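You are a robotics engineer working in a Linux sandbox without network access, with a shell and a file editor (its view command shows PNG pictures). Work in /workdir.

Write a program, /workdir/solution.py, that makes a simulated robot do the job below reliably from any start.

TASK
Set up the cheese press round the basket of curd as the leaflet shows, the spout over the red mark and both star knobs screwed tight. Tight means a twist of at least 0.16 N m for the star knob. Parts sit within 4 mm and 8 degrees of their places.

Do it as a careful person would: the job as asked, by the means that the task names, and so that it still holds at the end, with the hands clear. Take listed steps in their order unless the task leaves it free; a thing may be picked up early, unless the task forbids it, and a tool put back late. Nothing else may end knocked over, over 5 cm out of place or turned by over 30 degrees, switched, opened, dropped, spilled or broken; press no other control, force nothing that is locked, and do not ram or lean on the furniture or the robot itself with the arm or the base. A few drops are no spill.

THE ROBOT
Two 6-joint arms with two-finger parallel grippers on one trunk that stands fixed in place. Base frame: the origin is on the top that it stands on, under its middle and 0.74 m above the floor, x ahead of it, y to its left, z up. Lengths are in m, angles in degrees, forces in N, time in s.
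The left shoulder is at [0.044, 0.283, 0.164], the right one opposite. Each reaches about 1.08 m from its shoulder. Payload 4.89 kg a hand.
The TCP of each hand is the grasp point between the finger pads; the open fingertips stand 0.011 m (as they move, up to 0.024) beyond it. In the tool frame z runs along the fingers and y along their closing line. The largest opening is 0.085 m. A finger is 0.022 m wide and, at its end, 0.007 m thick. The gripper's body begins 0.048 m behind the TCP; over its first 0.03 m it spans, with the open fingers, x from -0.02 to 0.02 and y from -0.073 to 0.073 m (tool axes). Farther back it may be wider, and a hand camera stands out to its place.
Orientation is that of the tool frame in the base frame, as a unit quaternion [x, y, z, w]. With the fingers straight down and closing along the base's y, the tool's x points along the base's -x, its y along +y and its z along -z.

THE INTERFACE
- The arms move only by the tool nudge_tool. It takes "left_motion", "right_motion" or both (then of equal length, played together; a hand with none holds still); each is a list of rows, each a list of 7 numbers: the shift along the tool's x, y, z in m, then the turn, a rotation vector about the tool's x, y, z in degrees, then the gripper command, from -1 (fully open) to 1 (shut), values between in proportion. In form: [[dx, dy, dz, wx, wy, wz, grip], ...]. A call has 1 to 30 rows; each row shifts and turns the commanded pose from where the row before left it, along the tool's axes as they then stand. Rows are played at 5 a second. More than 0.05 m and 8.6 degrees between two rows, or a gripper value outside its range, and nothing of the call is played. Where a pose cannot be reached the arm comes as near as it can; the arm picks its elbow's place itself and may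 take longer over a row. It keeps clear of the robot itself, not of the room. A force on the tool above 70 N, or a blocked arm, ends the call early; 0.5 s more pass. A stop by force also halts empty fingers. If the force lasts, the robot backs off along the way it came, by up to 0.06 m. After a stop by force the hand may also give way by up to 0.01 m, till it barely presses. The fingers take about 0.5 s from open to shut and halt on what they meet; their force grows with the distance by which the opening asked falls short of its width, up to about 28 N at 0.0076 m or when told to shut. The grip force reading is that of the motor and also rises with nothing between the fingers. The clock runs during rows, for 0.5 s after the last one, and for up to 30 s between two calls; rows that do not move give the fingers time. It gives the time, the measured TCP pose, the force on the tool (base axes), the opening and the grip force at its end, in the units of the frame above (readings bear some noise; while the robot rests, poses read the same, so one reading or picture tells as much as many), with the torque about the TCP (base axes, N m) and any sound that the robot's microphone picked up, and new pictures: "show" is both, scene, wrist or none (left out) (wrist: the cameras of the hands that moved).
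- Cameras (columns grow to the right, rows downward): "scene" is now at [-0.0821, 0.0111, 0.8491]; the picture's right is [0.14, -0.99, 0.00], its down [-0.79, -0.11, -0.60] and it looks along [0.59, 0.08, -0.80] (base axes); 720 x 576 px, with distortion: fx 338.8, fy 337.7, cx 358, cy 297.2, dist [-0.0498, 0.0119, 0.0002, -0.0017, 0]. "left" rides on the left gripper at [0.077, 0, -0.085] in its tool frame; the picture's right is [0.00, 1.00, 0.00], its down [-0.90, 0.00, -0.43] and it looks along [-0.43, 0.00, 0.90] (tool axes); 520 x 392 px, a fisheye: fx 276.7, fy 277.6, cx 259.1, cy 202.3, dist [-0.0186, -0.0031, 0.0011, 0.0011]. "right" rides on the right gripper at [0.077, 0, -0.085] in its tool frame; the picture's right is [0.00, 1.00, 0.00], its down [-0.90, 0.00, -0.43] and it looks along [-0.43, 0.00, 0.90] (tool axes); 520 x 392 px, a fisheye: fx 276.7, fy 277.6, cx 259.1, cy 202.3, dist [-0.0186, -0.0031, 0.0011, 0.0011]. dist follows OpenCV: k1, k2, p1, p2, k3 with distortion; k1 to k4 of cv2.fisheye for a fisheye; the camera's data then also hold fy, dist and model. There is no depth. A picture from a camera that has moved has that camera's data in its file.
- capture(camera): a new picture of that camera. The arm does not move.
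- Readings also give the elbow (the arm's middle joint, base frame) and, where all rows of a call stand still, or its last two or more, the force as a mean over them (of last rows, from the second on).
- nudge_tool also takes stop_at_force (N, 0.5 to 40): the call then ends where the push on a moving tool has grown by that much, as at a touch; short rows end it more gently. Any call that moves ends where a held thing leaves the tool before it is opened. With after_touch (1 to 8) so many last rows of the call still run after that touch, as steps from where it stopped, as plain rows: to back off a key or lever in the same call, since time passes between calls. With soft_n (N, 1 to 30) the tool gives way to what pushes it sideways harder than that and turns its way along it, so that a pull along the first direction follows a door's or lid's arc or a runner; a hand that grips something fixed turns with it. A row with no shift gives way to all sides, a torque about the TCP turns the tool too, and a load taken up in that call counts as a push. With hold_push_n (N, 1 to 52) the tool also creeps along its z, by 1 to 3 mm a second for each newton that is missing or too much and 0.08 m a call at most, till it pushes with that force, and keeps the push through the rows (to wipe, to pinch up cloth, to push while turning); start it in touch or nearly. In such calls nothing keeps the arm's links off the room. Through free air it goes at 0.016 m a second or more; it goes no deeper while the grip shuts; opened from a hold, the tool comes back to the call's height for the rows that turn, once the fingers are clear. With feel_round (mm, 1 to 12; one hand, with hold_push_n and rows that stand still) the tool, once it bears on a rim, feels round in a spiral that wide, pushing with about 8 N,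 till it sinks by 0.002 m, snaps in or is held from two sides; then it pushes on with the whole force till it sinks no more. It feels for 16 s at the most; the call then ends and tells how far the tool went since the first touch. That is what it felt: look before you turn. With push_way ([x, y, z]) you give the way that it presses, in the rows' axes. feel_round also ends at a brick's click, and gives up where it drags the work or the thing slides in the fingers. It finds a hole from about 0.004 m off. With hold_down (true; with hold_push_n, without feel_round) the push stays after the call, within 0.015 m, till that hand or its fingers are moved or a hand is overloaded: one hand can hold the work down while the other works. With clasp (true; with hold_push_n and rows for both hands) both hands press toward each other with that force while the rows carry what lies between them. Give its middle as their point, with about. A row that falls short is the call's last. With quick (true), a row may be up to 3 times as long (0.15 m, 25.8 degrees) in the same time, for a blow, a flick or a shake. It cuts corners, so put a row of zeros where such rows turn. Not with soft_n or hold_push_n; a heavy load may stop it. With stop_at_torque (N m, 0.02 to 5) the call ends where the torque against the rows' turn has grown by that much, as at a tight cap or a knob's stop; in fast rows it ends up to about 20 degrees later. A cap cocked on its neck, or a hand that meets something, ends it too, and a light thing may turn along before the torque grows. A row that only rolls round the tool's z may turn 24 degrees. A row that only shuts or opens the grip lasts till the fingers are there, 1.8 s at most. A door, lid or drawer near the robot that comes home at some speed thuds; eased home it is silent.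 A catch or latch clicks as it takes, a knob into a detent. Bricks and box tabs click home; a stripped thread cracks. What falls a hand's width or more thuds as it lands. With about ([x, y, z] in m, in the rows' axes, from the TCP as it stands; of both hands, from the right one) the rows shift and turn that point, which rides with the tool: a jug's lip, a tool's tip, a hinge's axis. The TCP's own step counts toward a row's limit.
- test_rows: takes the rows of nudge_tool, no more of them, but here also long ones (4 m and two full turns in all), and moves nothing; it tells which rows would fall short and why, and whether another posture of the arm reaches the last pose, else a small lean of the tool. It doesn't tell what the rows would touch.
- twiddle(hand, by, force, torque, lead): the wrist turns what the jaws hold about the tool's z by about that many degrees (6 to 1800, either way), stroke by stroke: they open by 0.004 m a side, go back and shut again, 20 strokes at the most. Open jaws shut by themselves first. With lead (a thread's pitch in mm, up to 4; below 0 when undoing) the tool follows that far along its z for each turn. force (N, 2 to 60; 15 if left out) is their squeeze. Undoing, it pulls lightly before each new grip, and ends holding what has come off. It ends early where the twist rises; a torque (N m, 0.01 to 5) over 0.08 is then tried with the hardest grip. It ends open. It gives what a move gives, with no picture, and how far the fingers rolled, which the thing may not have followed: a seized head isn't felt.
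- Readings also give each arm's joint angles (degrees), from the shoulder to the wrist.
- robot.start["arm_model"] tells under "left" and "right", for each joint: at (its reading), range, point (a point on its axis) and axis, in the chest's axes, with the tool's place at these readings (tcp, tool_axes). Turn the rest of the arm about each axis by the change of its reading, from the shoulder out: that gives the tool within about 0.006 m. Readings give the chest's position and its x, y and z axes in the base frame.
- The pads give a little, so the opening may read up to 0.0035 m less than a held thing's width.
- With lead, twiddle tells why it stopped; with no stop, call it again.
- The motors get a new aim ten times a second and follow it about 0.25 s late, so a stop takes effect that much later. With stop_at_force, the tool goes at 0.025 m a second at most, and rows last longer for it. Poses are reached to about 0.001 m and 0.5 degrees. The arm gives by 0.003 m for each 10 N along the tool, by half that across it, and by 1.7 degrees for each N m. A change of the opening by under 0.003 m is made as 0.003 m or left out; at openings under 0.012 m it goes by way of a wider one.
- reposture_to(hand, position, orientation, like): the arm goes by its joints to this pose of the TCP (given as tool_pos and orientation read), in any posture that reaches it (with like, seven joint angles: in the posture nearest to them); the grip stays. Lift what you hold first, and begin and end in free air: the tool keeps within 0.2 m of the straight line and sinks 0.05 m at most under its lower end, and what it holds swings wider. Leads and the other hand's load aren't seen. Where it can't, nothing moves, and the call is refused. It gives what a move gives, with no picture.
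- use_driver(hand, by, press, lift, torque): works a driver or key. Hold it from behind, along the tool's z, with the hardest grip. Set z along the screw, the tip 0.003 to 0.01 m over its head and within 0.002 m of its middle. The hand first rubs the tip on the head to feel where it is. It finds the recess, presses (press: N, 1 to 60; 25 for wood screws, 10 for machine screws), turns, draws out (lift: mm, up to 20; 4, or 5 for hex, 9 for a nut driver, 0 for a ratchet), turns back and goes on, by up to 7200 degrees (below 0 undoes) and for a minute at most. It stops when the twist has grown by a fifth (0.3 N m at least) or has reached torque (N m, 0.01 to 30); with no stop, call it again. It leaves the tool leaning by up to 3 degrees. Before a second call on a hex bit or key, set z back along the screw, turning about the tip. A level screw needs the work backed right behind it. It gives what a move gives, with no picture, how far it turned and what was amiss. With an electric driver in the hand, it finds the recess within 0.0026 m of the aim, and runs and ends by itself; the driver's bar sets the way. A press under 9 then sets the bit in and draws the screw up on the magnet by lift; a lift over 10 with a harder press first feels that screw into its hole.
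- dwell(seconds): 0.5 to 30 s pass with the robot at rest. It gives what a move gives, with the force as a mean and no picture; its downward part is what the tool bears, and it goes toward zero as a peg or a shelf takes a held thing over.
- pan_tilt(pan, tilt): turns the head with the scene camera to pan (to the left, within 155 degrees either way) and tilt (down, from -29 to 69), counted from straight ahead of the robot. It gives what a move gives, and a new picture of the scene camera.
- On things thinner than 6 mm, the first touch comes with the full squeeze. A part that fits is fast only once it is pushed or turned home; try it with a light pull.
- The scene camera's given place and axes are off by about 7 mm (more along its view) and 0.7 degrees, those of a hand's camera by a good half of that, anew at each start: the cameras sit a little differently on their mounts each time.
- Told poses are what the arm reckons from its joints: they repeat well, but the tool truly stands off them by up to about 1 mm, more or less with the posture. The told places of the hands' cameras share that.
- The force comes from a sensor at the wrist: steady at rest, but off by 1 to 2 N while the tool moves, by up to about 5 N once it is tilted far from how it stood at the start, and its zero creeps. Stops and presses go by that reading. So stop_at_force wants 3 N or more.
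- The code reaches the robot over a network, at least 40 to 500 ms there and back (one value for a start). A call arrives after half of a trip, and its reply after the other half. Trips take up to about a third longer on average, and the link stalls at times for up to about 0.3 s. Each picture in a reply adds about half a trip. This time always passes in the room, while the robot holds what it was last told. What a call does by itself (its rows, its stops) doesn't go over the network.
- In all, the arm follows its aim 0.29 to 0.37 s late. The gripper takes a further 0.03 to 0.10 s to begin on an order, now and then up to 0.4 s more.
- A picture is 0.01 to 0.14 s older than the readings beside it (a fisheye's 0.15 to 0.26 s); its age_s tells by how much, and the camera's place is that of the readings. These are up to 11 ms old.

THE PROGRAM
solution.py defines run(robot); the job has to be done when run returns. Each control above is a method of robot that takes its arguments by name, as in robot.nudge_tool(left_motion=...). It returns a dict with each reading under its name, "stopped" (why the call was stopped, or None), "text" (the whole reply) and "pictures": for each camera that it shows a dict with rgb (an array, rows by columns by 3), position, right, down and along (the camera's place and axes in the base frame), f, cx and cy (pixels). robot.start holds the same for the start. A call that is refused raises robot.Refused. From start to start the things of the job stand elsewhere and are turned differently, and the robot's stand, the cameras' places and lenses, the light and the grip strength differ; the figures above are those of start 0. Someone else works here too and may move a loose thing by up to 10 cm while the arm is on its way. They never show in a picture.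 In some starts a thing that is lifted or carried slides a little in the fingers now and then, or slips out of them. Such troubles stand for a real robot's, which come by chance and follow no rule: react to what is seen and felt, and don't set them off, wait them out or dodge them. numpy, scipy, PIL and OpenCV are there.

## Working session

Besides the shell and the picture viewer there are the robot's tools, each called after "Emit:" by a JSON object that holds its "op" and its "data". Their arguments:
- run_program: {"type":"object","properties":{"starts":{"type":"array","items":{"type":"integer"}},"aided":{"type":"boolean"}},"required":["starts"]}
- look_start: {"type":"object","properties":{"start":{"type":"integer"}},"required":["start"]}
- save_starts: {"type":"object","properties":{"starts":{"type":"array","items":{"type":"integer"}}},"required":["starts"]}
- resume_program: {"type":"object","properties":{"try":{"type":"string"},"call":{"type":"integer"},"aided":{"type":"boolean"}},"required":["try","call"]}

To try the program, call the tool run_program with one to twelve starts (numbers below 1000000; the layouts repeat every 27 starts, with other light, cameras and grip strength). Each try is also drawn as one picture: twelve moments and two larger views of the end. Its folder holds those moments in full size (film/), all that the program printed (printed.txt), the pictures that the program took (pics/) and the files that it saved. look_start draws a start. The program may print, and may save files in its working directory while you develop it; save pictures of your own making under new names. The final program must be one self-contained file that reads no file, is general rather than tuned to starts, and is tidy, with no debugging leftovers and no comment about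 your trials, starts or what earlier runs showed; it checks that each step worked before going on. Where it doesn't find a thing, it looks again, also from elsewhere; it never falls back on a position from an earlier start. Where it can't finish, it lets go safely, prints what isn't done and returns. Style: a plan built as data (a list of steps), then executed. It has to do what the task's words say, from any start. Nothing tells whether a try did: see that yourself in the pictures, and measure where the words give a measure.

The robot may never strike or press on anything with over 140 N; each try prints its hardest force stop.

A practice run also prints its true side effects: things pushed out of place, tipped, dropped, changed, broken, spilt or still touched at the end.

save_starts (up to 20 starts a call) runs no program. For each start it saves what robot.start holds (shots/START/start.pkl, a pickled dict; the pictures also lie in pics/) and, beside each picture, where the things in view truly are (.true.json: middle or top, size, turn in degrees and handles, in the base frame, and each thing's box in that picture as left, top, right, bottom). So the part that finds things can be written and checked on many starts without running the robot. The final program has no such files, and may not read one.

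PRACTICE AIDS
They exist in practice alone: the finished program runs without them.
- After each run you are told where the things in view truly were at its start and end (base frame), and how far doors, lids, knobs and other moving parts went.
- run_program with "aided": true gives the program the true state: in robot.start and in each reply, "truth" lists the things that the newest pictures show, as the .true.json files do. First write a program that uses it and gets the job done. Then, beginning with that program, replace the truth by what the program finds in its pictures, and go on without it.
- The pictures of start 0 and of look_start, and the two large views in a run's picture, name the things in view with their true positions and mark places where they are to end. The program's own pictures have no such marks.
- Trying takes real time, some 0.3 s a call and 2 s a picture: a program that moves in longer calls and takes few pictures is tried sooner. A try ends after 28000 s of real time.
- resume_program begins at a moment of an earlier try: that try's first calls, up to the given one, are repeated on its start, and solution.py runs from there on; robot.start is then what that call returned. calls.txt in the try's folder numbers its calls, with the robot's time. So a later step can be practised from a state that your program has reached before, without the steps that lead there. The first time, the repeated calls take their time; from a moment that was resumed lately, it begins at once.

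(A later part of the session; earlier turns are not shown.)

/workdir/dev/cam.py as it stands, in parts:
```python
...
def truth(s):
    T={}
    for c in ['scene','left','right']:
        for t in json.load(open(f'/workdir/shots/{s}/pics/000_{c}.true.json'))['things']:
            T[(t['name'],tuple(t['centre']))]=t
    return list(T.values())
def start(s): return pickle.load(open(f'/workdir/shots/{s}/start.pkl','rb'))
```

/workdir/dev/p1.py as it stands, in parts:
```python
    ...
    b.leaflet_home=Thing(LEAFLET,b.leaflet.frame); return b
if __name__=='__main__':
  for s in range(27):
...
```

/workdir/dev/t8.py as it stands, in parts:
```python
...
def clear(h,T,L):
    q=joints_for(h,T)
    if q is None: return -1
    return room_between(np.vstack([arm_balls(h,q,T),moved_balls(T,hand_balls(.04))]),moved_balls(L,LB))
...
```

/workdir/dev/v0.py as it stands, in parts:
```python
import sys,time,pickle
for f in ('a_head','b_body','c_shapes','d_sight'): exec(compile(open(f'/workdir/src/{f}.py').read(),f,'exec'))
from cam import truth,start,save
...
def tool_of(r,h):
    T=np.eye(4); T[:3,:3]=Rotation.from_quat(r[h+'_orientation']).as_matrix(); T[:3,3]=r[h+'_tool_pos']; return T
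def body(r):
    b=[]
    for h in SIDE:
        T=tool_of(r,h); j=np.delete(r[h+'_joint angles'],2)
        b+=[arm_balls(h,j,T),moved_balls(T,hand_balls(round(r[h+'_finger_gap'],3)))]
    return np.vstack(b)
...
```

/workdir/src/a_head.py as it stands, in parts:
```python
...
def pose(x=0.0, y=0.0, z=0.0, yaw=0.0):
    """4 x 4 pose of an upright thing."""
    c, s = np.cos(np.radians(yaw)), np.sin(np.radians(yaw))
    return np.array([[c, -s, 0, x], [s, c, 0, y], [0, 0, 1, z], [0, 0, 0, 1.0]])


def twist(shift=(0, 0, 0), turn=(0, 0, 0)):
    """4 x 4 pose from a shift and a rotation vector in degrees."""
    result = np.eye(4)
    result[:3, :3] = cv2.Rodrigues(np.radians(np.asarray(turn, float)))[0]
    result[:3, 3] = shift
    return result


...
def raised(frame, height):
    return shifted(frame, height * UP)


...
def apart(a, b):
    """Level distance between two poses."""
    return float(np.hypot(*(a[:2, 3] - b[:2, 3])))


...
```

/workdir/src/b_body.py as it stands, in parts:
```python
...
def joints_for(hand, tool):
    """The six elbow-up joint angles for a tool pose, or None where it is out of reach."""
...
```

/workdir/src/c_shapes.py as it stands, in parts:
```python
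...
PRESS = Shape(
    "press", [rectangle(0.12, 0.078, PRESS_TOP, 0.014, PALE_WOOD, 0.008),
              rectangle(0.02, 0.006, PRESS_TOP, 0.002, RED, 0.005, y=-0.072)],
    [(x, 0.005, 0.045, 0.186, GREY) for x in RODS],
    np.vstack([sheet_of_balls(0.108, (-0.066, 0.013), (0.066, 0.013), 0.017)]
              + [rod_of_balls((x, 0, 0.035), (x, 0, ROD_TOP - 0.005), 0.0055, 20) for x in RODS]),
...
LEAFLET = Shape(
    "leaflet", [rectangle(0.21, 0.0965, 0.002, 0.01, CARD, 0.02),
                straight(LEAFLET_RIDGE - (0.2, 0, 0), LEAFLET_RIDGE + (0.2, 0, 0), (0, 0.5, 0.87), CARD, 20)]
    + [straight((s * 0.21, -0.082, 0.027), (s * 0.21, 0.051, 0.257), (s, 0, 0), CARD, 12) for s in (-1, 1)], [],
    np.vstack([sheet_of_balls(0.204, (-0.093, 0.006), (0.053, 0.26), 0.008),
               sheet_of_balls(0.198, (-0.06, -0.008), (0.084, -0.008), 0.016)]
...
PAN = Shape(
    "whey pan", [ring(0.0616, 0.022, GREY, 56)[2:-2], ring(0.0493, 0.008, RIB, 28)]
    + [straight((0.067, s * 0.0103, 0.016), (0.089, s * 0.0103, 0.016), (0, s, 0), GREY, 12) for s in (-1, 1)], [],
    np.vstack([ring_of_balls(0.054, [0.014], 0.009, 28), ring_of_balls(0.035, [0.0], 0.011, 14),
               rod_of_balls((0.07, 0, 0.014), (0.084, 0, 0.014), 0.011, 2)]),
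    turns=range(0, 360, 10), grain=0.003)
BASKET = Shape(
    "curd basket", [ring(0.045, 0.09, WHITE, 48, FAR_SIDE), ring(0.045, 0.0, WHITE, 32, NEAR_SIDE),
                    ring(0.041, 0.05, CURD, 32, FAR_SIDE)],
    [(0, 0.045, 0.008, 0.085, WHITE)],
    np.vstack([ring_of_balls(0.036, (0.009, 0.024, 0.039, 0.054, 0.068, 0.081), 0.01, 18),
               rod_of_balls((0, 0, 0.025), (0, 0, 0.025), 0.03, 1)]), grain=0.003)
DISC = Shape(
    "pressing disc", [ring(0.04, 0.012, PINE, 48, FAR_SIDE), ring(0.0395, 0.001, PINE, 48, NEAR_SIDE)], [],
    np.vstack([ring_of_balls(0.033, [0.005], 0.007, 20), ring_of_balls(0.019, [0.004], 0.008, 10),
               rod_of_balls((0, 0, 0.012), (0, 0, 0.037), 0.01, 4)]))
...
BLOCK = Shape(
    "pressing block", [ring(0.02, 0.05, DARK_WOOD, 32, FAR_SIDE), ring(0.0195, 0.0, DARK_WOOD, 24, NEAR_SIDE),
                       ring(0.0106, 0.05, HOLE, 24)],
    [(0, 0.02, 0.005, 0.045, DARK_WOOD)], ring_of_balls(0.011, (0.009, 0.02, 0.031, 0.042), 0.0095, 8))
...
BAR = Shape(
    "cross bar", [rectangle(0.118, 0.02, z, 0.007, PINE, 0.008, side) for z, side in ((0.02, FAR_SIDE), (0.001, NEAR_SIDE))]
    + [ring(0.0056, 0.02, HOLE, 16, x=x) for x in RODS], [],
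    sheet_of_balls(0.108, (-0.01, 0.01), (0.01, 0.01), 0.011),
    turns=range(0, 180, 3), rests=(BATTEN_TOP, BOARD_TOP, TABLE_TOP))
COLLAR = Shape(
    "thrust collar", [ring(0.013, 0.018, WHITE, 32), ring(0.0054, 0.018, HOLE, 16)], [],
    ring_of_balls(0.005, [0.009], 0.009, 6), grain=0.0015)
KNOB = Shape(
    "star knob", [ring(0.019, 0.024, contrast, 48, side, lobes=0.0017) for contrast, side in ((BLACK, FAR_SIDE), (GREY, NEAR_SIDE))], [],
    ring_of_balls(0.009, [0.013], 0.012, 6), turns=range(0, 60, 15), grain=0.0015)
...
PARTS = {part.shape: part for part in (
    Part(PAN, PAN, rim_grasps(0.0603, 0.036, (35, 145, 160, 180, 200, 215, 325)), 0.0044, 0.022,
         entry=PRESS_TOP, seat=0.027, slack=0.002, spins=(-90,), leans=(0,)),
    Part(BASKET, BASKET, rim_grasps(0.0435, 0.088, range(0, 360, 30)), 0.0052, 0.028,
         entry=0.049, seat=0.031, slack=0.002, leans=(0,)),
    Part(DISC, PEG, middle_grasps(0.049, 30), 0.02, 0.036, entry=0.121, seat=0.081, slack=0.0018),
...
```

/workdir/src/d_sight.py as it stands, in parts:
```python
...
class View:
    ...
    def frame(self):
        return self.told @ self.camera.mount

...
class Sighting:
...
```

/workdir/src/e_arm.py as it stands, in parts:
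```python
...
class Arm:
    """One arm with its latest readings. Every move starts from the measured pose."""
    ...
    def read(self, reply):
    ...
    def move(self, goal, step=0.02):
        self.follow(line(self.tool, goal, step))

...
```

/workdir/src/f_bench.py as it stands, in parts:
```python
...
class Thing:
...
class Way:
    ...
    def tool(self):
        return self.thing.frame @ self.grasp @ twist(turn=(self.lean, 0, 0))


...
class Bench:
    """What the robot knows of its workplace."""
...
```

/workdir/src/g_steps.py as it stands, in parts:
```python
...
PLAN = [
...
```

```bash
s=s.replace('''        self.load = NO_BALLS        # what it holds, in the tool frame
''','''        self.held = None            # the thing in its fingers, with its frame counted from the tool's
''')
s=s.replace('''    def balls(self):
''','''    @property
    def load(self):
        return self.held.balls() if self.held else NO_BALLS

    def elbow_up(self):
        """Whether the arm stands in the posture that joints_for reckons with."""
        return self.joints[2] > 0 and np.cos(np.radians(self.joints[0])) * (self.tool[0, 3] - arm_base(self.hand)[0]) \\
            - SIDE[self.hand] * np.sin(np.radians(self.joints[0])) * (self.tool[1, 3] - arm_base(self.hand)[1]) > 0

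    def balls(self):
''')
s=s.replace('''    def move(self, goal''','''    def refold(self, goal):
        """Goes to a pose by its joints, elbow up, and tells whether it could."""
        try:
            self.read(self.robot.reposture_to(
                hand=self.hand, position=goal[:3, 3].tolist(), orientation=Rotation.from_matrix(goal[:3, :3]).as_quat().tolist(),
                like=np.insert(joints_for(self.hand, goal), 2, 0).tolist()))
        except self.robot.Refused:
            return False
        return self.elbow_up()

    def move(self, goal''')
s=s.replace('''        return self.joints[2] > 0 and np.cos(np.radians(self.joints[0])) * (self.tool[0, 3] - arm_base(self.hand)[0]) \\
            - SIDE[self.hand] * np.sin(np.radians(self.joints[0])) * (self.tool[1, 3] - arm_base(self.hand)[1]) > 0
''','''        ahead, _ = arm_axes(self.hand, -SIDE[self.hand] * np.radians(self.joints[0]))
        return self.joints[2] > 0 and ahead @ (self.tool[:3, 3] - arm_base(self.hand)) > 0
''')
open(p,'w').write(s)
p='/workdir/src/c_shapes.py'; s=open(p).read()
s=s.replace('''    roll: float = 0.0 ''','''    leans: tuple = (0, 7, -7, 14, -14)  # how the hand may lean to take it
    roll: float = 0.0 ''')
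s=s.replace("slack=0.002, spins=(-90,)),","slack=0.002, spins=(-90,), leans=(0,)),").replace("seat=0.031, slack=0.002),","seat=0.031, slack=0.002, leans=(0,)),")
open(p,'w').write(s)
p='/workdir/src/d_sight.py'; s=open(p).read()
s=s.replace('''MOUNT_PLAY = ''','''FIXED = np.array([0.0003, 0.0003, 0.0002, 0.01, 0.01, 0.1])
GRIPPED = np.array([0.002, 0.001, 0.0001, 0.01, 0.01, 0.5])
SLIPPED = np.array([0.006, 0.001, 0.006, 1, 6, 2])
MOUNT_PLAY = ''')
open(p,'w').write(s)
p='/workdir/src/a_head.py'; s=open(p).read()
s=s.replace("\n\n\n\ndef line","\n\n\ndef line")
open(p,'w').write(s)
E
cat > src/g_steps.py <<'E'


# ---------------------------------------------------------------- finding things

HEAD_TURNS = ((0, 55), (-35, 50), (35, 50), (0, 68), (-70, 55), (70, 55))


def find_press(bench):
    """Finds the press and the leaflet with the head camera, then measures them with a hand's."""
    for turn in (None,) + HEAD_TURNS:
        view = bench.head_view(bench.robot.pan_tilt(pan=turn[0], tilt=turn[1]) if turn else None)
        press = find(view, PRESS, (0.45, 0), 0.65, UNCALIBRATED)[0]
        leaflet = find(view, LEAFLET, press.frame[:2, 3], 0.5, UNCALIBRATED, 8)[0]
        if press.quality > SURE and leaflet.quality > 0.56:
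            break
    else:
        raise Setback("the press and its leaflet are not to be seen")
    bench.press = Thing(PRESS, at_height(upright(press.frame), TABLE_TOP))
    bench.leaflet = bench.leaflet_home = Thing(LEAFLET, at_height(upright(leaflet.frame), TABLE_TOP))

    def ease(arm):
        tool = facing(arm.hand, bench.press.frame[:3, 3], LOOKOUT)
        return min(room(arm.hand, tool, bench.furniture()), 0.05) + arm.elbow_up()

    calibrate(bench, max(bench.arms, key=ease))
    fit(PRESS, bench.press.frame, [view], 0.025, FIXED, calibrate=True)
    bench.leaflet.frame = at_height(upright(fit(LEAFLET, bench.leaflet.frame, [view], 0.025).frame), TABLE_TOP)


def calibrate(bench, arm):
    """Finds out how a hand's camera sits on its mount, from pictures of the press taken from all round."""
    if arm.calibrated:
        return
    views = []
    for x, z, roll in ((0, 0.27, 0), (0, 0.27, -90), (0.06, 0.35, -90), (0, 0.35, 0), (-0.06, 0.35, 90), (0, 0.27, 90)):
        goals = [within_reach(arm.hand, facing(arm.hand, apply(bench.press.frame, (x, y, 0)), z, roll)) for y in (0, -0.05)]
        if bench.reach(arm, *goals):
            views.append(arm.look())
    if len(views) < 3:
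        raise Setback(f"the {arm.hand} hand cannot look at the press")
    guess = find(views[0], PRESS, bench.press.frame[:2, 3], 0.13, UNCALIBRATED)[0].frame
    arm.camera.mount = np.eye(4)
    seen = fit(PRESS, at_height(upright(guess), TABLE_TOP), views, 0.012, calibrate=True,
               screens=np.vstack([bench.stacked(), bench.leaflet.balls()]))
    if seen.quality < 0.55:
        raise Setback(f"the {arm.hand} hand does not see the press clearly")
    bench.press.frame, arm.calibrated = at_height(upright(seen.frame), TABLE_TOP), True


def find_parts(bench, shape=None):
    """Looks for the missing parts, or one of a shape: where they were last, beside the press, then all round it."""
    spots = bench.clues[::-1] + list(apply(bench.press.frame, [
        (x, y, 0) for y in (0, 0.12, -0.12) for x in (-0.27, 0.27, -0.42, 0.42, 0)]))
    bench.clues = []
    for spot, rolls in product(spots, ((0, 45, -45), (90, -90, 135, -135))):
        if not bench.missing() or any(thing.shape is shape for thing in bench.loose):
            return
        for arm in sorted(bench.arms, key=lambda arm: arm is not bench.working):
            goals = [goal for goal in bench.lookouts(arm, spot, rolls=rolls) if np.hypot(*(goal[:2, 3] - spot[:2])) < 0.2]
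            if any(room(arm.hand, goal, bench.furniture()) > 0 for goal in goals):
                calibrate(bench, arm)
                if bench.reach(arm, *goals):
                    bench.note(arm.look(), spot, 0.21)
                    break
    if bench.missing() and not any(thing.shape is shape for thing in bench.loose):
        raise Setback("no " + ", no ".join(shape.name for shape in bench.missing()) + " is to be seen")


# ---------------------------------------------------------------- the leaflet

PINCH_OPENING = 0.05


def pinch_for(bench, goal):
    """The arm, and its pose in the leaflet's frame, that slides the leaflet to the goal with the most room; or None."""
    stands = [bench.leaflet.frame] + line(bench.leaflet.frame, goal, 0.08)
    around = [np.vstack([HEAD_POST, balls_of([bench.press] + bench.loose), bench.stacked(), Thing(LEAFLET, stand).balls()])
              for stand in stands]
    pinches = []
    for arm, x, pitch, flip in product(bench.arms, np.arange(-0.18, 0.19, 0.06), (0, -30, 30), (0, 180)):
        grasp = twist(LEAFLET_RIDGE + (x, 0, 0), (-30, 0, 0)) @ pose(yaw=flip) @ DOWN @ twist((0, 0, 0.002), (0, pitch, 0))
        spare = min(room(arm.hand, backed(stand @ grasp, back), balls, PINCH_OPENING)
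                    for stand, balls in zip(stands, around) for back in (0, HOVER))
        if spare > 0:
            pinches.append((min(spare, 0.01) - 0.02 * abs(x) - 1e-4 * abs(pitch) + 0.01 * arm.elbow_up(), arm, grasp))
    return max(pinches, key=lambda pinch: pinch[0])[1:] if pinches else None


def measure_leaflet(bench):
    view = bench.head_view()
    seen = fit(LEAFLET, bench.leaflet.frame, [view], 0.015, screens=HEAD_POST)
    if seen.quality < 0.5:
        seen = find(view, LEAFLET, bench.leaflet.frame[:2, 3], 0.3, count=8)[0]
    if seen.quality < 0.5:
        raise Setback("the leaflet is not to be seen")
    bench.leaflet = Thing(LEAFLET, at_height(upright(seen.frame), TABLE_TOP))


def slide_leaflet(bench, goal):
    """Pinches the leaflet by its top edge and slides it over the table."""
    pinch = pinch_for(bench, goal)
    if pinch is None:
        raise Setback("the leaflet cannot be reached")
    arm, grasp = pinch
    arm.jaws(PINCH_OPENING)
    bench.travel(arm, backed(bench.leaflet.frame @ grasp, HOVER))
    measure_leaflet(bench)
    arm.move(backed(bench.leaflet.frame @ grasp, HOVER))
    try:
        if arm.feel(bench.leaflet.frame @ grasp, step=0.005):
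            raise Setback("the fingers met the leaflet's edge")
        arm.jaws(0)
        if not 0.0005 < arm.gap < 0.012:
            raise Setback("the fingers missed the leaflet")
        arm.feel(goal @ grasp, force=10, step=0.005)
        bench.leaflet = Thing(LEAFLET, at_height(upright(arm.tool @ inverse(grasp)), TABLE_TOP))
    finally:
        arm.jaws(PINCH_OPENING)
        arm.move(backed(arm.tool, HOVER + 0.02))
    measure_leaflet(bench)
    if apart(bench.leaflet.frame, goal) > 0.02 or abs(wrap(yaw_of(bench.leaflet.frame) - yaw_of(goal))) > 8:
        raise Setback("the leaflet did not follow")


def make_room(bench):
    """Slides the leaflet toward the robot's middle, if it keeps an arm from a part or from its place."""
    def ease(leaflet):
        now, bench.leaflet = bench.leaflet, leaflet
        ways = [bench.best_way(shape, x, alone=True) for shape, x in bench.wanted if shape not in bench.missing()]
        bench.leaflet = now
        return min((way.score if way else -1 for way in ways), default=0)

    if ease(bench.leaflet) > -1:
        return
    start = bench.leaflet.frame
    inward = np.sign(inverse(start)[0, 3])
    others = np.vstack([HEAD_POST, balls_of([bench.press] + bench.loose)])
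    stands = []
    for distance in np.arange(0.04, 0.45, 0.04):
        leaflet = Thing(LEAFLET, start @ pose(inward * distance))
        if room_between(leaflet.balls(), others) < 0.01 or abs(inverse(leaflet.frame)[0, 3]) > max(0.1, abs(inverse(start)[0, 3])):
            break
        stands.append((ease(leaflet) - 0.02 * distance, leaflet.frame))
    goals = (frame for score, frame in sorted(stands, key=lambda stand: -stand[0]) if score > -1 and pinch_for(bench, frame))
    goal = next(goals, None)
    if goal is not None:
        slide_leaflet(bench, goal)


def return_leaflet(bench):
    if bench.leaflet and apart(bench.leaflet.frame, bench.leaflet_home.frame) > 0.02:
        slide_leaflet(bench, bench.leaflet_home.frame)


# ---------------------------------------------------------------- taking a part

def choose(bench, shape, x):
    find_parts(bench, shape)
    way = bench.best_way(shape, x)
    if way is None:
        make_room(bench)
        way = bench.best_way(shape, x)
    if way is None:
        for thing in [thing for thing in bench.loose if thing.shape is shape]:
            bench.lose(thing)
        raise Setback(f"the {shape.name} cannot be reached")
    return way


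def measure(bench, thing, views, error):
    """Measures a loose part anew, and makes sure that it still stands where it stood."""
    seen = fit(thing.shape, thing.frame, views, error, ANY_HEIGHT if len(views) > 1 else STANDING, bench.obstacles(but=thing))
    if seen.quality < 0.55 or apart(seen.frame, thing.frame) > 1.5 * error:
        bench.lose(thing)
        raise Setback(f"the {thing.shape.name} is not where it was")
    thing.frame = upright(seen.frame)


def take(bench, way):
    """Comes down on a part, looking on the way, and lifts it."""
    arm, thing, part = way.arm, way.thing, PARTS[way.thing.shape]
    arm.jaws(part.opening)
    bench.travel(arm, *(within_reach(arm.hand, raised(way.tool, lift)) for lift in (0.15, 0.11, 0.2)),
                 *bench.lookouts(arm, thing.frame[:3, 3]))
    views = [arm.look()]
    bench.note(views[0], thing.frame[:3, 3], 0.14)
    if thing not in bench.loose:
        raise Setback(f"the {thing.shape.name} is not where it was")
    measure(bench, thing, views, 0.01)
    bench.travel(arm, backed(way.tool, HOVER))
    measure(bench, thing, views + [arm.look()], 0.006)
    arm.settle(backed(way.tool, HOVER - 0.01))
    try:
        if arm.feel(way.tool, step=0.004):
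            raise Setback(f"the fingers met something over the {thing.shape.name}")
        measure(bench, thing, [arm.look()], 0.002)
        arm.jaws(0)
        if abs(arm.gap - part.width) > 0.0025:
            raise Setback(f"the fingers did not close well on the {thing.shape.name}")
    except Setback:
        arm.jaws(part.opening)
        arm.move(backed(arm.tool, HOVER))
        raise
    along = apply(inverse(arm.tool), way.tool[:3, 3]) * (1, 0, 1)
    arm.held = Thing(thing.shape, twist(along) @ inverse(way.grasp))
    bench.loose.remove(thing)
    arm.move(backed(arm.tool, HOVER), 0.008)


def put_back(bench, way):
    """Stands what a hand still holds where it was taken from."""
    arm, part = way.arm, PARTS[way.thing.shape]
    if arm.gap > part.width / 2:
        tool = way.thing.frame @ twist(turn=turn_between(way.thing.frame, way.tool @ arm.held.frame)) @ inverse(arm.held.frame)
        bench.travel(arm, backed(tool, HOVER))
        arm.feel(backed(tool, -0.003))
        arm.jaws(part.opening)
        bench.loose.append(way.thing)
    else:
        bench.clues += [way.thing.frame[:3, 3], arm.tool[:3, 3]]
    arm.held = None
    arm.move(backed(arm.tool, HOVER))


# ---------------------------------------------------------------- putting a part in its place

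def sight_in(bench, arm, views):
    """Measures the press, and how the part sits in the fingers."""
    held = arm.held
    if arm.gap < PARTS[held.shape].width / 2:
        raise Setback(f"the {held.shape.name} slipped out of the fingers")
    guess = arm.tool @ held.frame
    gripped, slipped = (fit(held.shape, guess, views[-1:], error, play, pivot=arm.tool)
                        for error, play in ((0.002, GRIPPED), (0.008, SLIPPED)))
    seen = slipped if slipped.quality > gripped.quality + 0.1 else gripped
    if seen.quality < 0.45:
        raise Setback(f"the {held.shape.name} is not to be seen in the fingers")
    held.frame = inverse(arm.tool) @ seen.frame
    bench.refit_press(views)


def misses(part):
    """Where to try a part that does not go in: rings round the place where it should."""
    return [(0.0, 0.0)] * 2 + [part.slack * reach * np.array([np.cos(angle), np.sin(angle)])
                               for reach, count in ((1.3, 6), (2.6, 10)) for angle in np.arange(count) * 2 * np.pi / count]


def insert(bench, way, x):
    """Carries the held part over its place and lowers it by feel till it sits there."""
    arm, part = way.arm, PARTS[way.thing.shape]

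    def tool_for(z, miss=(0, 0), spin=0):
        seat = bench.seat_of(part.shape, x) @ pose(*miss, 0, way.spin + spin)
        return at_height(bench.press.frame @ seat, z) @ inverse(arm.held.frame)

    def foot():
        return (arm.tool @ arm.held.frame)[2, 3]

    side = -90 * np.sign(roll_of(arm.hand, tool_for(OVER_RODS)))
    bench.travel(arm, *(tool_for(OVER_RODS + 0.02, spin=spin) for spin in (side, side / 2, 0)), tool_for(OVER_RODS))
    views = [arm.look()]
    sight_in(bench, arm, views)
    bench.travel(arm, tool_for(OVER_RODS))
    try:
        for miss in misses(part):
            if arm.feel(tool_for(part.entry + 0.008), force=6, step=0.005):
                raise Setback(f"the {part.shape.name} met something over its place")
            sight_in(bench, arm, views + [arm.look()])
            arm.settle(tool_for(part.entry + 0.004, miss))
            arm.feel(tool_for(part.seat - part.overtravel, miss))
            if part.seat + 0.002 < foot() < part.entry - 0.005:
                arm.feel(tool_for(part.seat - part.overtravel, miss), force=8)
            if abs(foot() - part.seat) < 0.002 and (part.shape is not KNOB or start_thread(arm)):
                return
            views = []
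            arm.move(raised(arm.tool, max(part.entry + 0.008 - foot(), 0.002)), 0.005)
        raise Setback(f"the {part.shape.name} does not go in")
    except Setback:
        arm.move(raised(arm.tool, OVER_RODS - foot()), 0.01)
        raise


def start_thread(arm):
    """Turns a knob that bears on its rod under a light push, and tells whether it then holds against a pull."""
    knob, roll = upright(arm.tool @ arm.held.frame), roll_of(arm.hand, arm.tool)
    turned = [knob @ pose(yaw=-angle) @ inverse(arm.held.frame) for angle in np.arange(8, roll + 160, 8)]
    arm.play(turned, hold_push_n=4)
    arm.rest()
    height = arm.tool[2, 3]
    if arm.feel(raised(arm.tool, 0.007), force=5, step=0.001) and arm.tool[2, 3] < height + 0.0055:
        arm.move(at_height(arm.tool, height + 0.001))
        return True
    arm.move(raised(arm.tool, 0.004))
    arm.follow(sweep(arm.hand, arm.tool, raised(knob, 0.01) @ inverse(arm.held.frame), long_way=True))
    return False


def check_seat(bench, arm, part, expected):
    """Looks whether a part sits where it was put, and gives its frame on the press."""
    for turn in (0, 60, -60):
        if turn and not bench.reach(arm, raised(arm.tool @ pose(yaw=turn), 0.02)):
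            continue
        view = arm.look()
        bench.refit_press([view], moved_balls(bench.press.frame @ expected, part.shape.balls))
        seen = fit(part.seated, bench.press.frame @ expected, [view], 0.003, screens=bench.press.balls())
        frame = upright(inverse(bench.press.frame) @ seen.frame)
        askew = len(part.spins) < 3 and abs(wrap(yaw_of(frame) - yaw_of(expected))) > 5
        if seen.quality > 0.5 and apart(frame, expected) < 0.0035 and not askew:
            return frame
    bench.loose.append(Thing(part.shape, bench.press.frame @ (frame if seen.quality > 0.5 else expected)))
    raise Setback(f"the {part.shape.name} does not sit in its place")


def put(bench, shape, x):
    """Takes a part of that shape and puts it at x on the press."""
    way = choose(bench, shape, x)
    arm, part = way.arm, PARTS[shape]
    calibrate(bench, arm)
    try:
        take(bench, way)
        insert(bench, way, x)
    except Setback:
        if arm.held:
            put_back(bench, way)
        raise
    spin = yaw_of(inverse(bench.press.frame) @ arm.tool @ arm.held.frame) if shape is KNOB else way.spin
    arm.held = None
    arm.jaws(part.opening)
    arm.move(at_height(arm.tool, max(arm.tool[2, 3] + 0.04, 0.235)), 0.012)
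    bench.stack.append(Thing(shape, check_seat(bench, arm, part, bench.seat_of(shape, x) @ pose(yaw=spin))))
    bench.wanted.remove((shape, x))


# ---------------------------------------------------------------- the star knobs

THREAD_LEAD = 1.5       # mm a turn
TIGHT = 0.26            # N m, well over the 0.16 asked for
KNOB_TRAVEL = 0.009


def straddle(bench, x):
    """Brings open fingers down beside two flats of the knob on a rod."""
    knob = next(thing for thing in bench.stack if thing.shape is KNOB and thing.frame[0, 3] * x > 0)
    part = PARTS[KNOB]

    def grasps(arm):
        return sorted((bench.press.frame @ knob.frame @ grasp for grasp in part.grasps), key=lambda tool: abs(roll_of(arm.hand, tool)))

    arm = max(bench.arms, key=lambda arm: (room(arm.hand, grasps(arm)[0], bench.leaflet.balls()) > 0, arm is bench.working))
    calibrate(bench, arm)
    arm.jaws(part.opening)
    bench.travel(arm, *(backed(tool, HOVER) for tool in grasps(arm)))
    view = arm.look()
    bench.refit_press([view])
    seen = max((fit(KNOB, bench.press.frame @ pose(x, 0, knob.frame[2, 3], yaw), [view], 0.003) for yaw in KNOB.turns),
               key=lambda seen: seen.quality)
    if seen.quality < 0.5:
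        raise Setback("the star knob is not to be seen on its rod")
    knob.frame = pose(x, 0, knob.frame[2, 3], yaw_of(inverse(bench.press.frame) @ seen.frame))
    arm.settle(backed(grasps(arm)[0], HOVER - 0.01))
    if arm.feel(backed(grasps(arm)[0], -0.001), step=0.004):
        arm.move(backed(arm.tool, HOVER))
        raise Setback("the fingers met the star knob's top")
    return arm, knob


def screw_down(bench, x):
    """Runs a knob down its rod till the twist rises."""
    arm, knob = straddle(bench, x)
    for _ in range(5):
        arm.read(bench.robot.twiddle(hand=arm.hand, by=900, lead=THREAD_LEAD, torque=TIGHT))
        if arm.reply["stopped"]:
            break
    reason = arm.reply["stopped"]
    knob.frame = at_height(knob.frame, max(arm.tool[2, 3] - PARTS[KNOB].grasps[0][2, 3], ROD_TOP - KNOB_TRAVEL))
    arm.jaws(PARTS[KNOB].opening)
    arm.move(backed(arm.tool, HOVER))
    if "twist" not in (reason or ""):
        raise Setback(f"the star knob did not run down ({reason or 'its twist did not rise'})")


def tighten(bench, x):
    """Turns a knob in small steps till the wrist feels that it is tight."""
    arm, _ = straddle(bench, x)
    arm.rest()
    zero = arm.moment[2]
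    arm.jaws(0)
    gripped = abs(arm.gap - PARTS[KNOB].width) < 0.004
    for _ in range(40 * gripped):
        arm.rest()
        if arm.moment[2] - zero > TIGHT:
            break
        arm.play([arm.tool @ pose(yaw=2)])
    twisted = arm.moment[2] - zero
    arm.jaws(PARTS[KNOB].opening)
    arm.move(backed(arm.tool, HOVER))
    if not gripped or twisted < TIGHT:
        raise Setback("the star knob is not tight")


def withdraw(bench):
    """Takes the hand that worked last away from the press."""
    if bench.working and not bench.working.held:
        bench.park(bench.working, np.vstack([bench.press.balls(), bench.other(bench.working).balls()]))


# ---------------------------------------------------------------- the plan

@dataclass
class Step:
    aim: str
    action: object
    arguments: tuple = ()
    tries: int = 3
    always: bool = False    # tidying up, which is done even when the job cannot be finished


PLAN = [
    Step("find the press", find_press),
    Step("find the parts", find_parts),
    Step("make room for the arms", make_room),
    Step("whey pan into the recess, its spout over the red mark", put, (PAN, 0), 10),
    Step("curd basket onto the pan", put, (BASKET, 0), 10),
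    Step("pressing disc into the basket", put, (DISC, 0), 10),
    Step("pressing block over the disc's peg", put, (BLOCK, 0), 10),
    Step("cross bar over both rods", put, (BAR, 0), 10),
    *(Step(f"{nth} thrust collar onto its rod", put, (COLLAR, x), 10) for nth, x in zip(("first", "second"), RODS)),
    *(Step(f"{nth} star knob onto its rod", put, (KNOB, x), 10) for nth, x in zip(("first", "second"), RODS)),
    *(Step(f"{nth} star knob screwed down", screw_down, (x,)) for nth, x in zip(("first", "second"), RODS)),
    *(Step(f"{nth} star knob tight", tighten, (x,)) for nth, x in zip(("first", "second"), RODS)),
    Step("leaflet back in its place", return_leaflet, always=True),
    Step("hands clear", withdraw, always=True),
]


def carry_out(bench, step):
    """Tries a step till it has worked, and tells whether it did."""
    for _ in range(step.tries):
        try:
            step.action(bench, *step.arguments)
            return True
        except (Setback, bench.robot.Refused) as setback:
            print(f"{step.aim}: {setback}")
    return False


def run(robot):
    bench = Bench(robot, [step.arguments for step in PLAN if step.action is put])
    undone = []
    for step in PLAN:
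        if (undone and not step.always) or not carry_out(bench, step):
            undone.append(step.aim)
    print("Not done: " + "; ".join(undone) if undone else "The press is set up.")
E
cat > dev/debug.py <<'E'


# ======== DEBUG
import pickle as _pk, time as _tm, functools as _ft, traceback as _tb
np.set_printoptions(legacy='1.25',precision=4,suppress=True,linewidth=200)
_G={'t':0,'n':0,'bench':None}
def _d(F): return '(%.4f,%.4f,%.4f,y%.1f,t%.1f)'%(*F[:3,3],yaw_of(F),min(tilt_of(F),180-tilt_of(F)))
def _log(*a): print('[%d %.0f]'%(_G['n'],_G['t']),*a,flush=True)
_fit=fit; _find=find; _depth=[0]
def find(view,shape,*a,**k):
    _depth[0]+=1
    try: r=_find(view,shape,*a,**k)
    finally: _depth[0]-=1
    _log('    find',shape.name,[_d(s.frame)+'q%.2f s%.2f'%(s.quality,s.shown) for s in r[:3] if s.quality>.45]); return r
def fit(shape,guess,views,error,*a,**k):
    r=_fit(shape,guess,views,error,*a,**k)
    if not _depth[0]:
        _log('    fit',shape.name,len(views),_d(r.frame),'d',np.round((r.frame-guess)[:3,3]*1000,1),'q%.2f s%.2f'%(r.quality,r.shown),
             ('mount',np.round(views[0].camera.mount[:3,3]*1000,1),np.round(turn_between(np.eye(4),views[0].camera.mount),2)) if k.get('calibrate') else '')
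        _pk.dump(dict(n=_G['n'],shape=shape.name,guess=guess,frame=r.frame,error=error,a=a,k=k,views=[getattr(v,'id',None) for v in views],mount=views[0].camera.mount,q=r.quality),open('fits.pkl','ab'))
    return r
_vi=View.__init__; _vn=[0]
def _vinit(self,camera,picture,screens=NO_BALLS):
    _vi(self,camera,picture,screens); self.id=_vn[0]; _vn[0]+=1
    p={k:v for k,v in picture.items() if k!='rgb'}; p['jpg']=cv2.imencode('.png',picture['rgb'])[1]
    _pk.dump(dict(id=self.id,n=_G['n'],picture=p,screens=screens),open('views.pkl','ab'))
View.__init__=_vinit
_note=Bench.note
def _n(self,*a):
    _depth[0]+=1
    try: _note(self,*a)
    finally: _depth[0]-=1
    _log('   loose',[(t.shape.name.split()[-1],*np.round(t.frame[:3,3],3)) for t in self.loose])
Bench.note=_n
class _R:
    def __init__(s,r): s._r=r; s.start=r.start; s.Refused=r.Refused
    def __getattr__(s,name):
        def f(**k):
            r=getattr(s._r,name)(**k); _G['n']+=1; _G['t']=r.get('time',_G['t'])
            h=k.get('hand') or ('left' if 'left_motion' in k else 'right' if 'right_motion' in k else None)
            rows=k.get(f'{h}_motion')
            if h and (r['stopped'] or r.get('heard') or name!='nudge_tool' or 'stop_at_force' in k or 'hold_push_n' in k or (len(rows) in(1,3) and 'show' not in k and rows[0][:6]==rows[-1][:6] and max(map(abs,rows[0][:6]))<1e-9)):
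                _log('  ',h[0],name[:5],len(rows or []),{a:b for a,b in k.items() if a in('stop_at_force','hold_push_n','by')} or '',r[h+'_tool_pos'],'F',r[h+'_wrist_force'],'Mz',r[h+'_moment'][2],'gap',r[h+'_finger_gap'],(r['stopped'] or '')[:110].replace('the force on the tool changed by as much as was asked; the commanded pose now lies on the','TOUCH'),r.get('heard',''),r.get('fingers rolled',''))
            if r.get('truth') and r.get('pictures'):
                for t in r['truth']:
                    key=(t['name'],tuple(t['centre']),t['tilt'])
                    if key not in _G.setdefault('seen',set()): _G['seen'].add(key); _log('      T',t['name'],t['centre'],t['yaw'],t['tilt'],t['foot_top_z'])
            return r
        return f
def _wrap(name):
    fn=globals()[name]
    @_ft.wraps(fn)
    def g(*a,**k):
        _log('>',name,*[(f'{x.arm.hand} {x.thing.shape.name} {_d(x.tool)} lean {x.lean} spin {x.spin} score {x.score:.3f}' if isinstance(x,Way) else x.hand if isinstance(x,Arm) else _d(x) if isinstance(x,np.ndarray) else x.aim if isinstance(x,Step) else '') for x in a[1:]])
        return fn(*a,**k)
    globals()[name]=g
for _x in ('carry_out','take','insert','put_back','slide_leaflet','check_seat','start_thread'): _wrap(_x)
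_co=carry_out
def carry_out(bench,step):
    _G['bench']=bench
    _pk.dump(dict(n=_G['n'],aim=step.aim,mounts=[a.camera.mount for a in bench.arms]+[bench.head.mount],cal=[a.calibrated for a in bench.arms],working=bench.working and bench.working.hand,
        things={k:(lambda v:[(t.shape.name,t.frame) for t in v] if isinstance(v,list) else v and (v.shape.name,v.frame))(getattr(bench,k)) for k in('press','leaflet','leaflet_home','loose','stack')}),open('states.pkl','ab'))
    return _co(bench,step)
_park=Bench.park
def _p(self,arm,busy):
    _park(self,arm,busy); _log('   parked',arm.hand,_d(arm.tool),arm.joints)
Bench.park=_p
_run=run
def run(robot):
    t0=_tm.time()
    try: _run(_R(robot))
    except Exception: _tb.print_exc(file=__import__('sys').stdout)
    _log('real %.0f cpu %.0f'%(_tm.time()-t0,_tm.process_time()))
E
cat > build.sh <<'E'
#!/bin/bash
cd /workdir
cat src/a_head.py src/b_body.py src/c_shapes.py src/d_sight.py src/e_arm.py src/f_bench.py src/g_steps.py > solution.py
if [ "$1" = d ]; then cat dev/debug.py >> solution.py; fi
if [ -n "$2" ]; then cat $2 >> solution.py; fi
python3 -c "import ast;ast.parse(open('/workdir/solution.py').read())" && wc -l solution.py
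E
chmod +x build.sh; ./build.sh d; python3 -m pyflakes solution.py 2>&1 | head
```

```text
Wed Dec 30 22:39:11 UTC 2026
1415 solution.py
python3.13: No module named pyflakes
```

```bash
cd /workdir/dev; cat > mock.py <<'E'
import sys,time
exec(open('v0.py').read())
for f in ('e_arm','f_bench','g_steps'): exec(compile(open(f'/workdir/src/{f}.py').read(),f,'exec'))
NAMES={'pan':PAN,'basket':BASKET,'disc':DISC,'block':BLOCK,'cross':BAR,'collar':COLLAR,'knob':KNOB}
LEAF={4:(.19,.215,47),10:(.21,.115,87),25:(.233,-.332,90.4)}
class Fake:
    class Refused(Exception): pass
    def __init__(s,st): s.start=st; s.r={k:v for k,v in st.items()}; s.rows=0; s.calls=0; s.b=None; s.minroom=1
    def set(s,h,T):
        j=joints_for(h,T); assert j is not None,('unreachable',h,T[:3,3])
        assert abs(j[5]-s.r[h+'_joint angles'][6])<40 or s.free,'roll jump'
        s.r[h+'_tool_pos']=T[:3,3].tolist(); s.r[h+'_orientation']=Rotation.from_matrix(T[:3,:3]).as_quat().tolist(); s.r[h+'_joint angles']=np.insert(j,2,0).tolist()
    def nudge_tool(s,**k):
        s.free=False
        h='left' if 'left_motion' in k else 'right'; T=tool_of(s.r,h); s.calls+=1; s.r['stopped']=None
        for r in k[h+'_motion']:
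            assert np.linalg.norm(r[:3])<.05 and np.linalg.norm(r[3:6])<8.6,r
            if max(map(abs,r[:6]))>1e-9: T=T@twist(r[:3],r[3:6]); s.set(h,T)
            s.rows+=1; g=(1-r[6])/2*.085
            s.r[h+'_finger_gap']=max(g,s.width)
        return dict(s.r)
    def reposture_to(s,hand,position,orientation,like):
        s.free=True; T=twist(position); T[:3,:3]=Rotation.from_quat(orientation).as_matrix(); s.set(hand,T); return dict(s.r)
    def twiddle(s,**k): return dict(s.r,stopped='twist')
    width=.002
def world(s):
    st=start(s); T=truth(s); rb=Fake(st); b=Bench(rb,[st.arguments for st in PLAN if st.action is put]); b.true=[]
    for t in T:
        F=pose(*t['centre'][:2],t['foot_top_z'][0],t['yaw'])
        if 'base' in t['name']: b.press=Thing(PRESS,F)
        if 'leaflet' in t['name']: b.leaflet=Thing(LEAFLET,F)
        for n,sh in NAMES.items():
            if n in t['name'] and 'laundry' not in t['name']:
                b.true.append(Thing(sh,F@pose(yaw=-90)@pose(-.0155) if sh is PAN else F))
    if s in LEAF: x,y,w=LEAF[s]; b.leaflet=Thing(LEAFLET,pose(x,y,0,w))
    b.leaflet_home=b.leaflet; return b
class V:
    def __init__(s,arm): s.tool=arm.tool
LOG=[]
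Arm.look=lambda s:V(s)
def fit(shape,guess,views,*a,**k):
    if k.get('calibrate'): LOG.append(f'cal{len(views)}')
    return Sighting(guess,1,1)
def find(view,shape,*a,**k): return [Sighting((B.press if shape is PRESS else B.leaflet).frame,1,1)]
Bench.head_view=lambda s,r=None:None
def note(s,view,middle,radius):
    for t in list(s.true):
        if np.abs(t.frame[:2,3]-middle[:2]).max()<radius: s.true.remove(t); s.loose.append(t)
    if radius>.2: LOG.append('look')
Bench.note=note
_take=take
def take(b,way):
    b.robot.width=PARTS[way.thing.shape].width; LOG.append(way.thing.shape.name.split()[-1]+':'+way.arm.hand[0]+str(way.lean or '')); _take(b,way)
def start_thread(arm): 
    arm.move(raised(arm.tool,.003)); return True
_sl=slide_leaflet
def slide_leaflet(b,goal):
    b.robot.width=.002; p=pinch_for(b,goal); LOG.append('SLIDE %.2f %s'%(apart(goal,b.leaflet.frame),p and (p[0].hand,round(p[1][0,3],2)))); _sl(b,goal)
_feel=Arm.feel
def feel(s,goal,**k):
    if s.held and s.held.shape is not COLLAR and goal[2,3]<s.tool[2,3] and (goal@s.held.frame)[2,3]<PARTS[s.held.shape].seat: goal=raised(goal,.003)
    return _feel(s,goal,**k)
Arm.feel=feel
_pk=Bench.park
def park(s,arm,busy): _pk(s,arm,busy); LOG.append('park%s(%.0f,%.2f)'%(arm.hand[0],arm.joints[0],arm.tool[2,3]))
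Bench.park=park
if __name__=='__main__':
  for s in eval(sys.argv[1]):
    B=world(s); t0=time.time(); LOG.clear()
    for st in PLAN:
        if st.action is tighten: continue
        try: st.action(B,*st.arguments)
        except (Setback,AssertionError) as e: LOG.append(f'!!!{st.aim}: {e}'); break
    print(s,'%.0fs rows %d calls %d'%(time.time()-t0,B.robot.rows,B.robot.calls),' '.join(LOG),flush=True)
E
export OMP_NUM_THREADS=1 OPENBLAS_NUM_THREADS=1; (python3 mock.py "range(0,27,2)" > a.txt 2>&1 &) ; timeout 560 python3 mock.py "range(1,27,2)"; sleep 5; cat a.txt
```

```text
1 3s rows 350 calls 36 parkr(67,0.60) cal6 cal1 look look look pan:l basket:l !!!curd basket onto the pan: the left arm finds no clear way
3 3s rows 293 calls 27 parkr(67,0.60) cal6 cal1 look look look pan:l basket:l !!!curd basket onto the pan: the left arm finds no clear way
5 2s rows 147 calls 12 parkr(37,0.60) cal6 cal1 look look look pan:l !!!whey pan into the recess, its spout over the red mark: the left arm finds no clear way
7 2s rows 164 calls 12 parkr(-73,0.60) cal6 cal1 look look look pan:l !!!whey pan into the recess, its spout over the red mark: the left arm finds no clear way
9 2s rows 344 calls 36 parkr(70,0.60) cal6 cal1 look look look pan:l basket:l !!!curd basket onto the pan: the left arm finds no clear way
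11 3s rows 1169 calls 153 parkl(32,0.60) cal6 cal1 look look look pan:r basket:r disc:r block:r bar:r7 collar:r collar:r knob:r knob:r parkr(34,0.45)
13 9s rows 1408 calls 180 parkl(36,0.60) cal6 cal1 look look look SLIDE 0.08 ('left', -0.0) parkr(-41,0.45) pan:r parkl(52,0.45) basket:r parkr(25,0.60) cal6 disc:l block:l bar:l collar:l collar:l knob:l knob:l SLIDE 0.08 ('left', -0.0) parkl(51,0.45)
15 5s rows 1205 calls 155 parkl(38,0.60) cal6 cal1 look look look pan:r basket:r disc:r block:r bar:r collar:r collar:r knob:r knob:r parkr(38,0.45)
17 2s rows 345 calls 36 parkr(65,0.60) cal6 cal1 look look look pan:l basket:l !!!curd basket onto the pan: the left arm finds no clear way
19 7s rows 549 calls 57 parkr(0,0.60) cal6 cal1 look look look SLIDE 0.08 ('left', 0.12) parkl(56,0.60) cal6 pan:r basket:r disc:l parkr(34,0.60) !!!pressing disc into the basket: the left arm finds no clear way
21 3s rows 224 calls 21 parkr(67,0.60) cal6 cal1 look look look pan:l !!!whey pan into the recess, its spout over the red mark: the left arm finds no clear way
23 2s rows 217 calls 21 parkr(54,0.60) cal6 cal1 look look look pan:l !!!whey pan into the recess, its spout over the red mark: the left arm finds no clear way
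25 23s rows 119 calls 10 parkl(14,0.45) parkr(-16,0.45) cal6 cal1 look look look !!!whey pan into the recess, its spout over the red mark: the whey pan cannot be reached
0 7s rows 132 calls 11 parkl(47,0.60) cal6 cal1 look look look SLIDE 0.16 ('right', 0.0) !!!make room for the arms: the right arm finds no clear way
2 4s rows 1182 calls 153 parkl(22,0.60) cal6 cal1 look look look pan:r basket:r disc:r block:r bar:r7 collar:r collar:r knob:r knob:r parkr(35,0.45)
4 2s rows 154 calls 12 parkr(47,0.60) cal6 cal1 look look look pan:l !!!whey pan into the recess, its spout over the red mark: the left arm finds no clear way
6 2s rows 350 calls 36 parkr(67,0.60) cal6 cal1 look look look pan:l basket:l !!!curd basket onto the pan: the left arm finds no clear way
8 7s rows 216 calls 19 parkl(41,0.60) cal6 cal1 look look look SLIDE 0.12 ('left', 0.12) parkr(5,0.60) !!!make room for the arms: ('unreachable', 'left', array([0.1421, 0.1112, 0.3206]))
10 9s rows 129 calls 11 parkr(2,0.60) cal6 cal1 look look look SLIDE 0.12 ('left', 0.12) !!!make room for the arms: the left arm finds no clear way
12 2s rows 426 calls 43 parkr(73,0.60) cal6 cal1 look look look pan:l basket:l parkl(22,0.60) !!!pressing disc into the basket: the right hand cannot look at the press
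14 2s rows 345 calls 36 parkr(66,0.60) cal6 cal1 look look look pan:l basket:l !!!curd basket onto the pan: the left arm finds no clear way
16 6s rows 194 calls 19 parkr(22,0.60) cal6 cal1 look look look SLIDE 0.08 ('right', -0.12) parkl(38,0.60) !!!whey pan into the recess, its spout over the red mark: the right hand cannot look at the press
18 2s rows 289 calls 27 parkr(57,0.60) cal6 cal1 look look look pan:l basket:l !!!curd basket onto the pan: the left arm finds no clear way
20 1s rows 157 calls 12 parkr(-73,0.60) cal6 cal1 look look look pan:l !!!whey pan into the recess, its spout over the red mark: the left arm finds no clear way
22 2s rows 153 calls 12 parkr(-66,0.60) cal6 cal1 look look look pan:l !!!whey pan into the recess, its spout over the red mark: the left arm finds no clear way
24 2s rows 149 calls 12 parkr(-67,0.60) cal6 cal1 look look look pan:l !!!whey pan into the recess, its spout over the red mark: the left arm finds no clear way
26 5s rows 126 calls 11 parkl(41,0.60) cal6 cal1 look look look SLIDE 0.08 ('right', 0.0) !!!make room for the arms: the right arm finds no clear way
```

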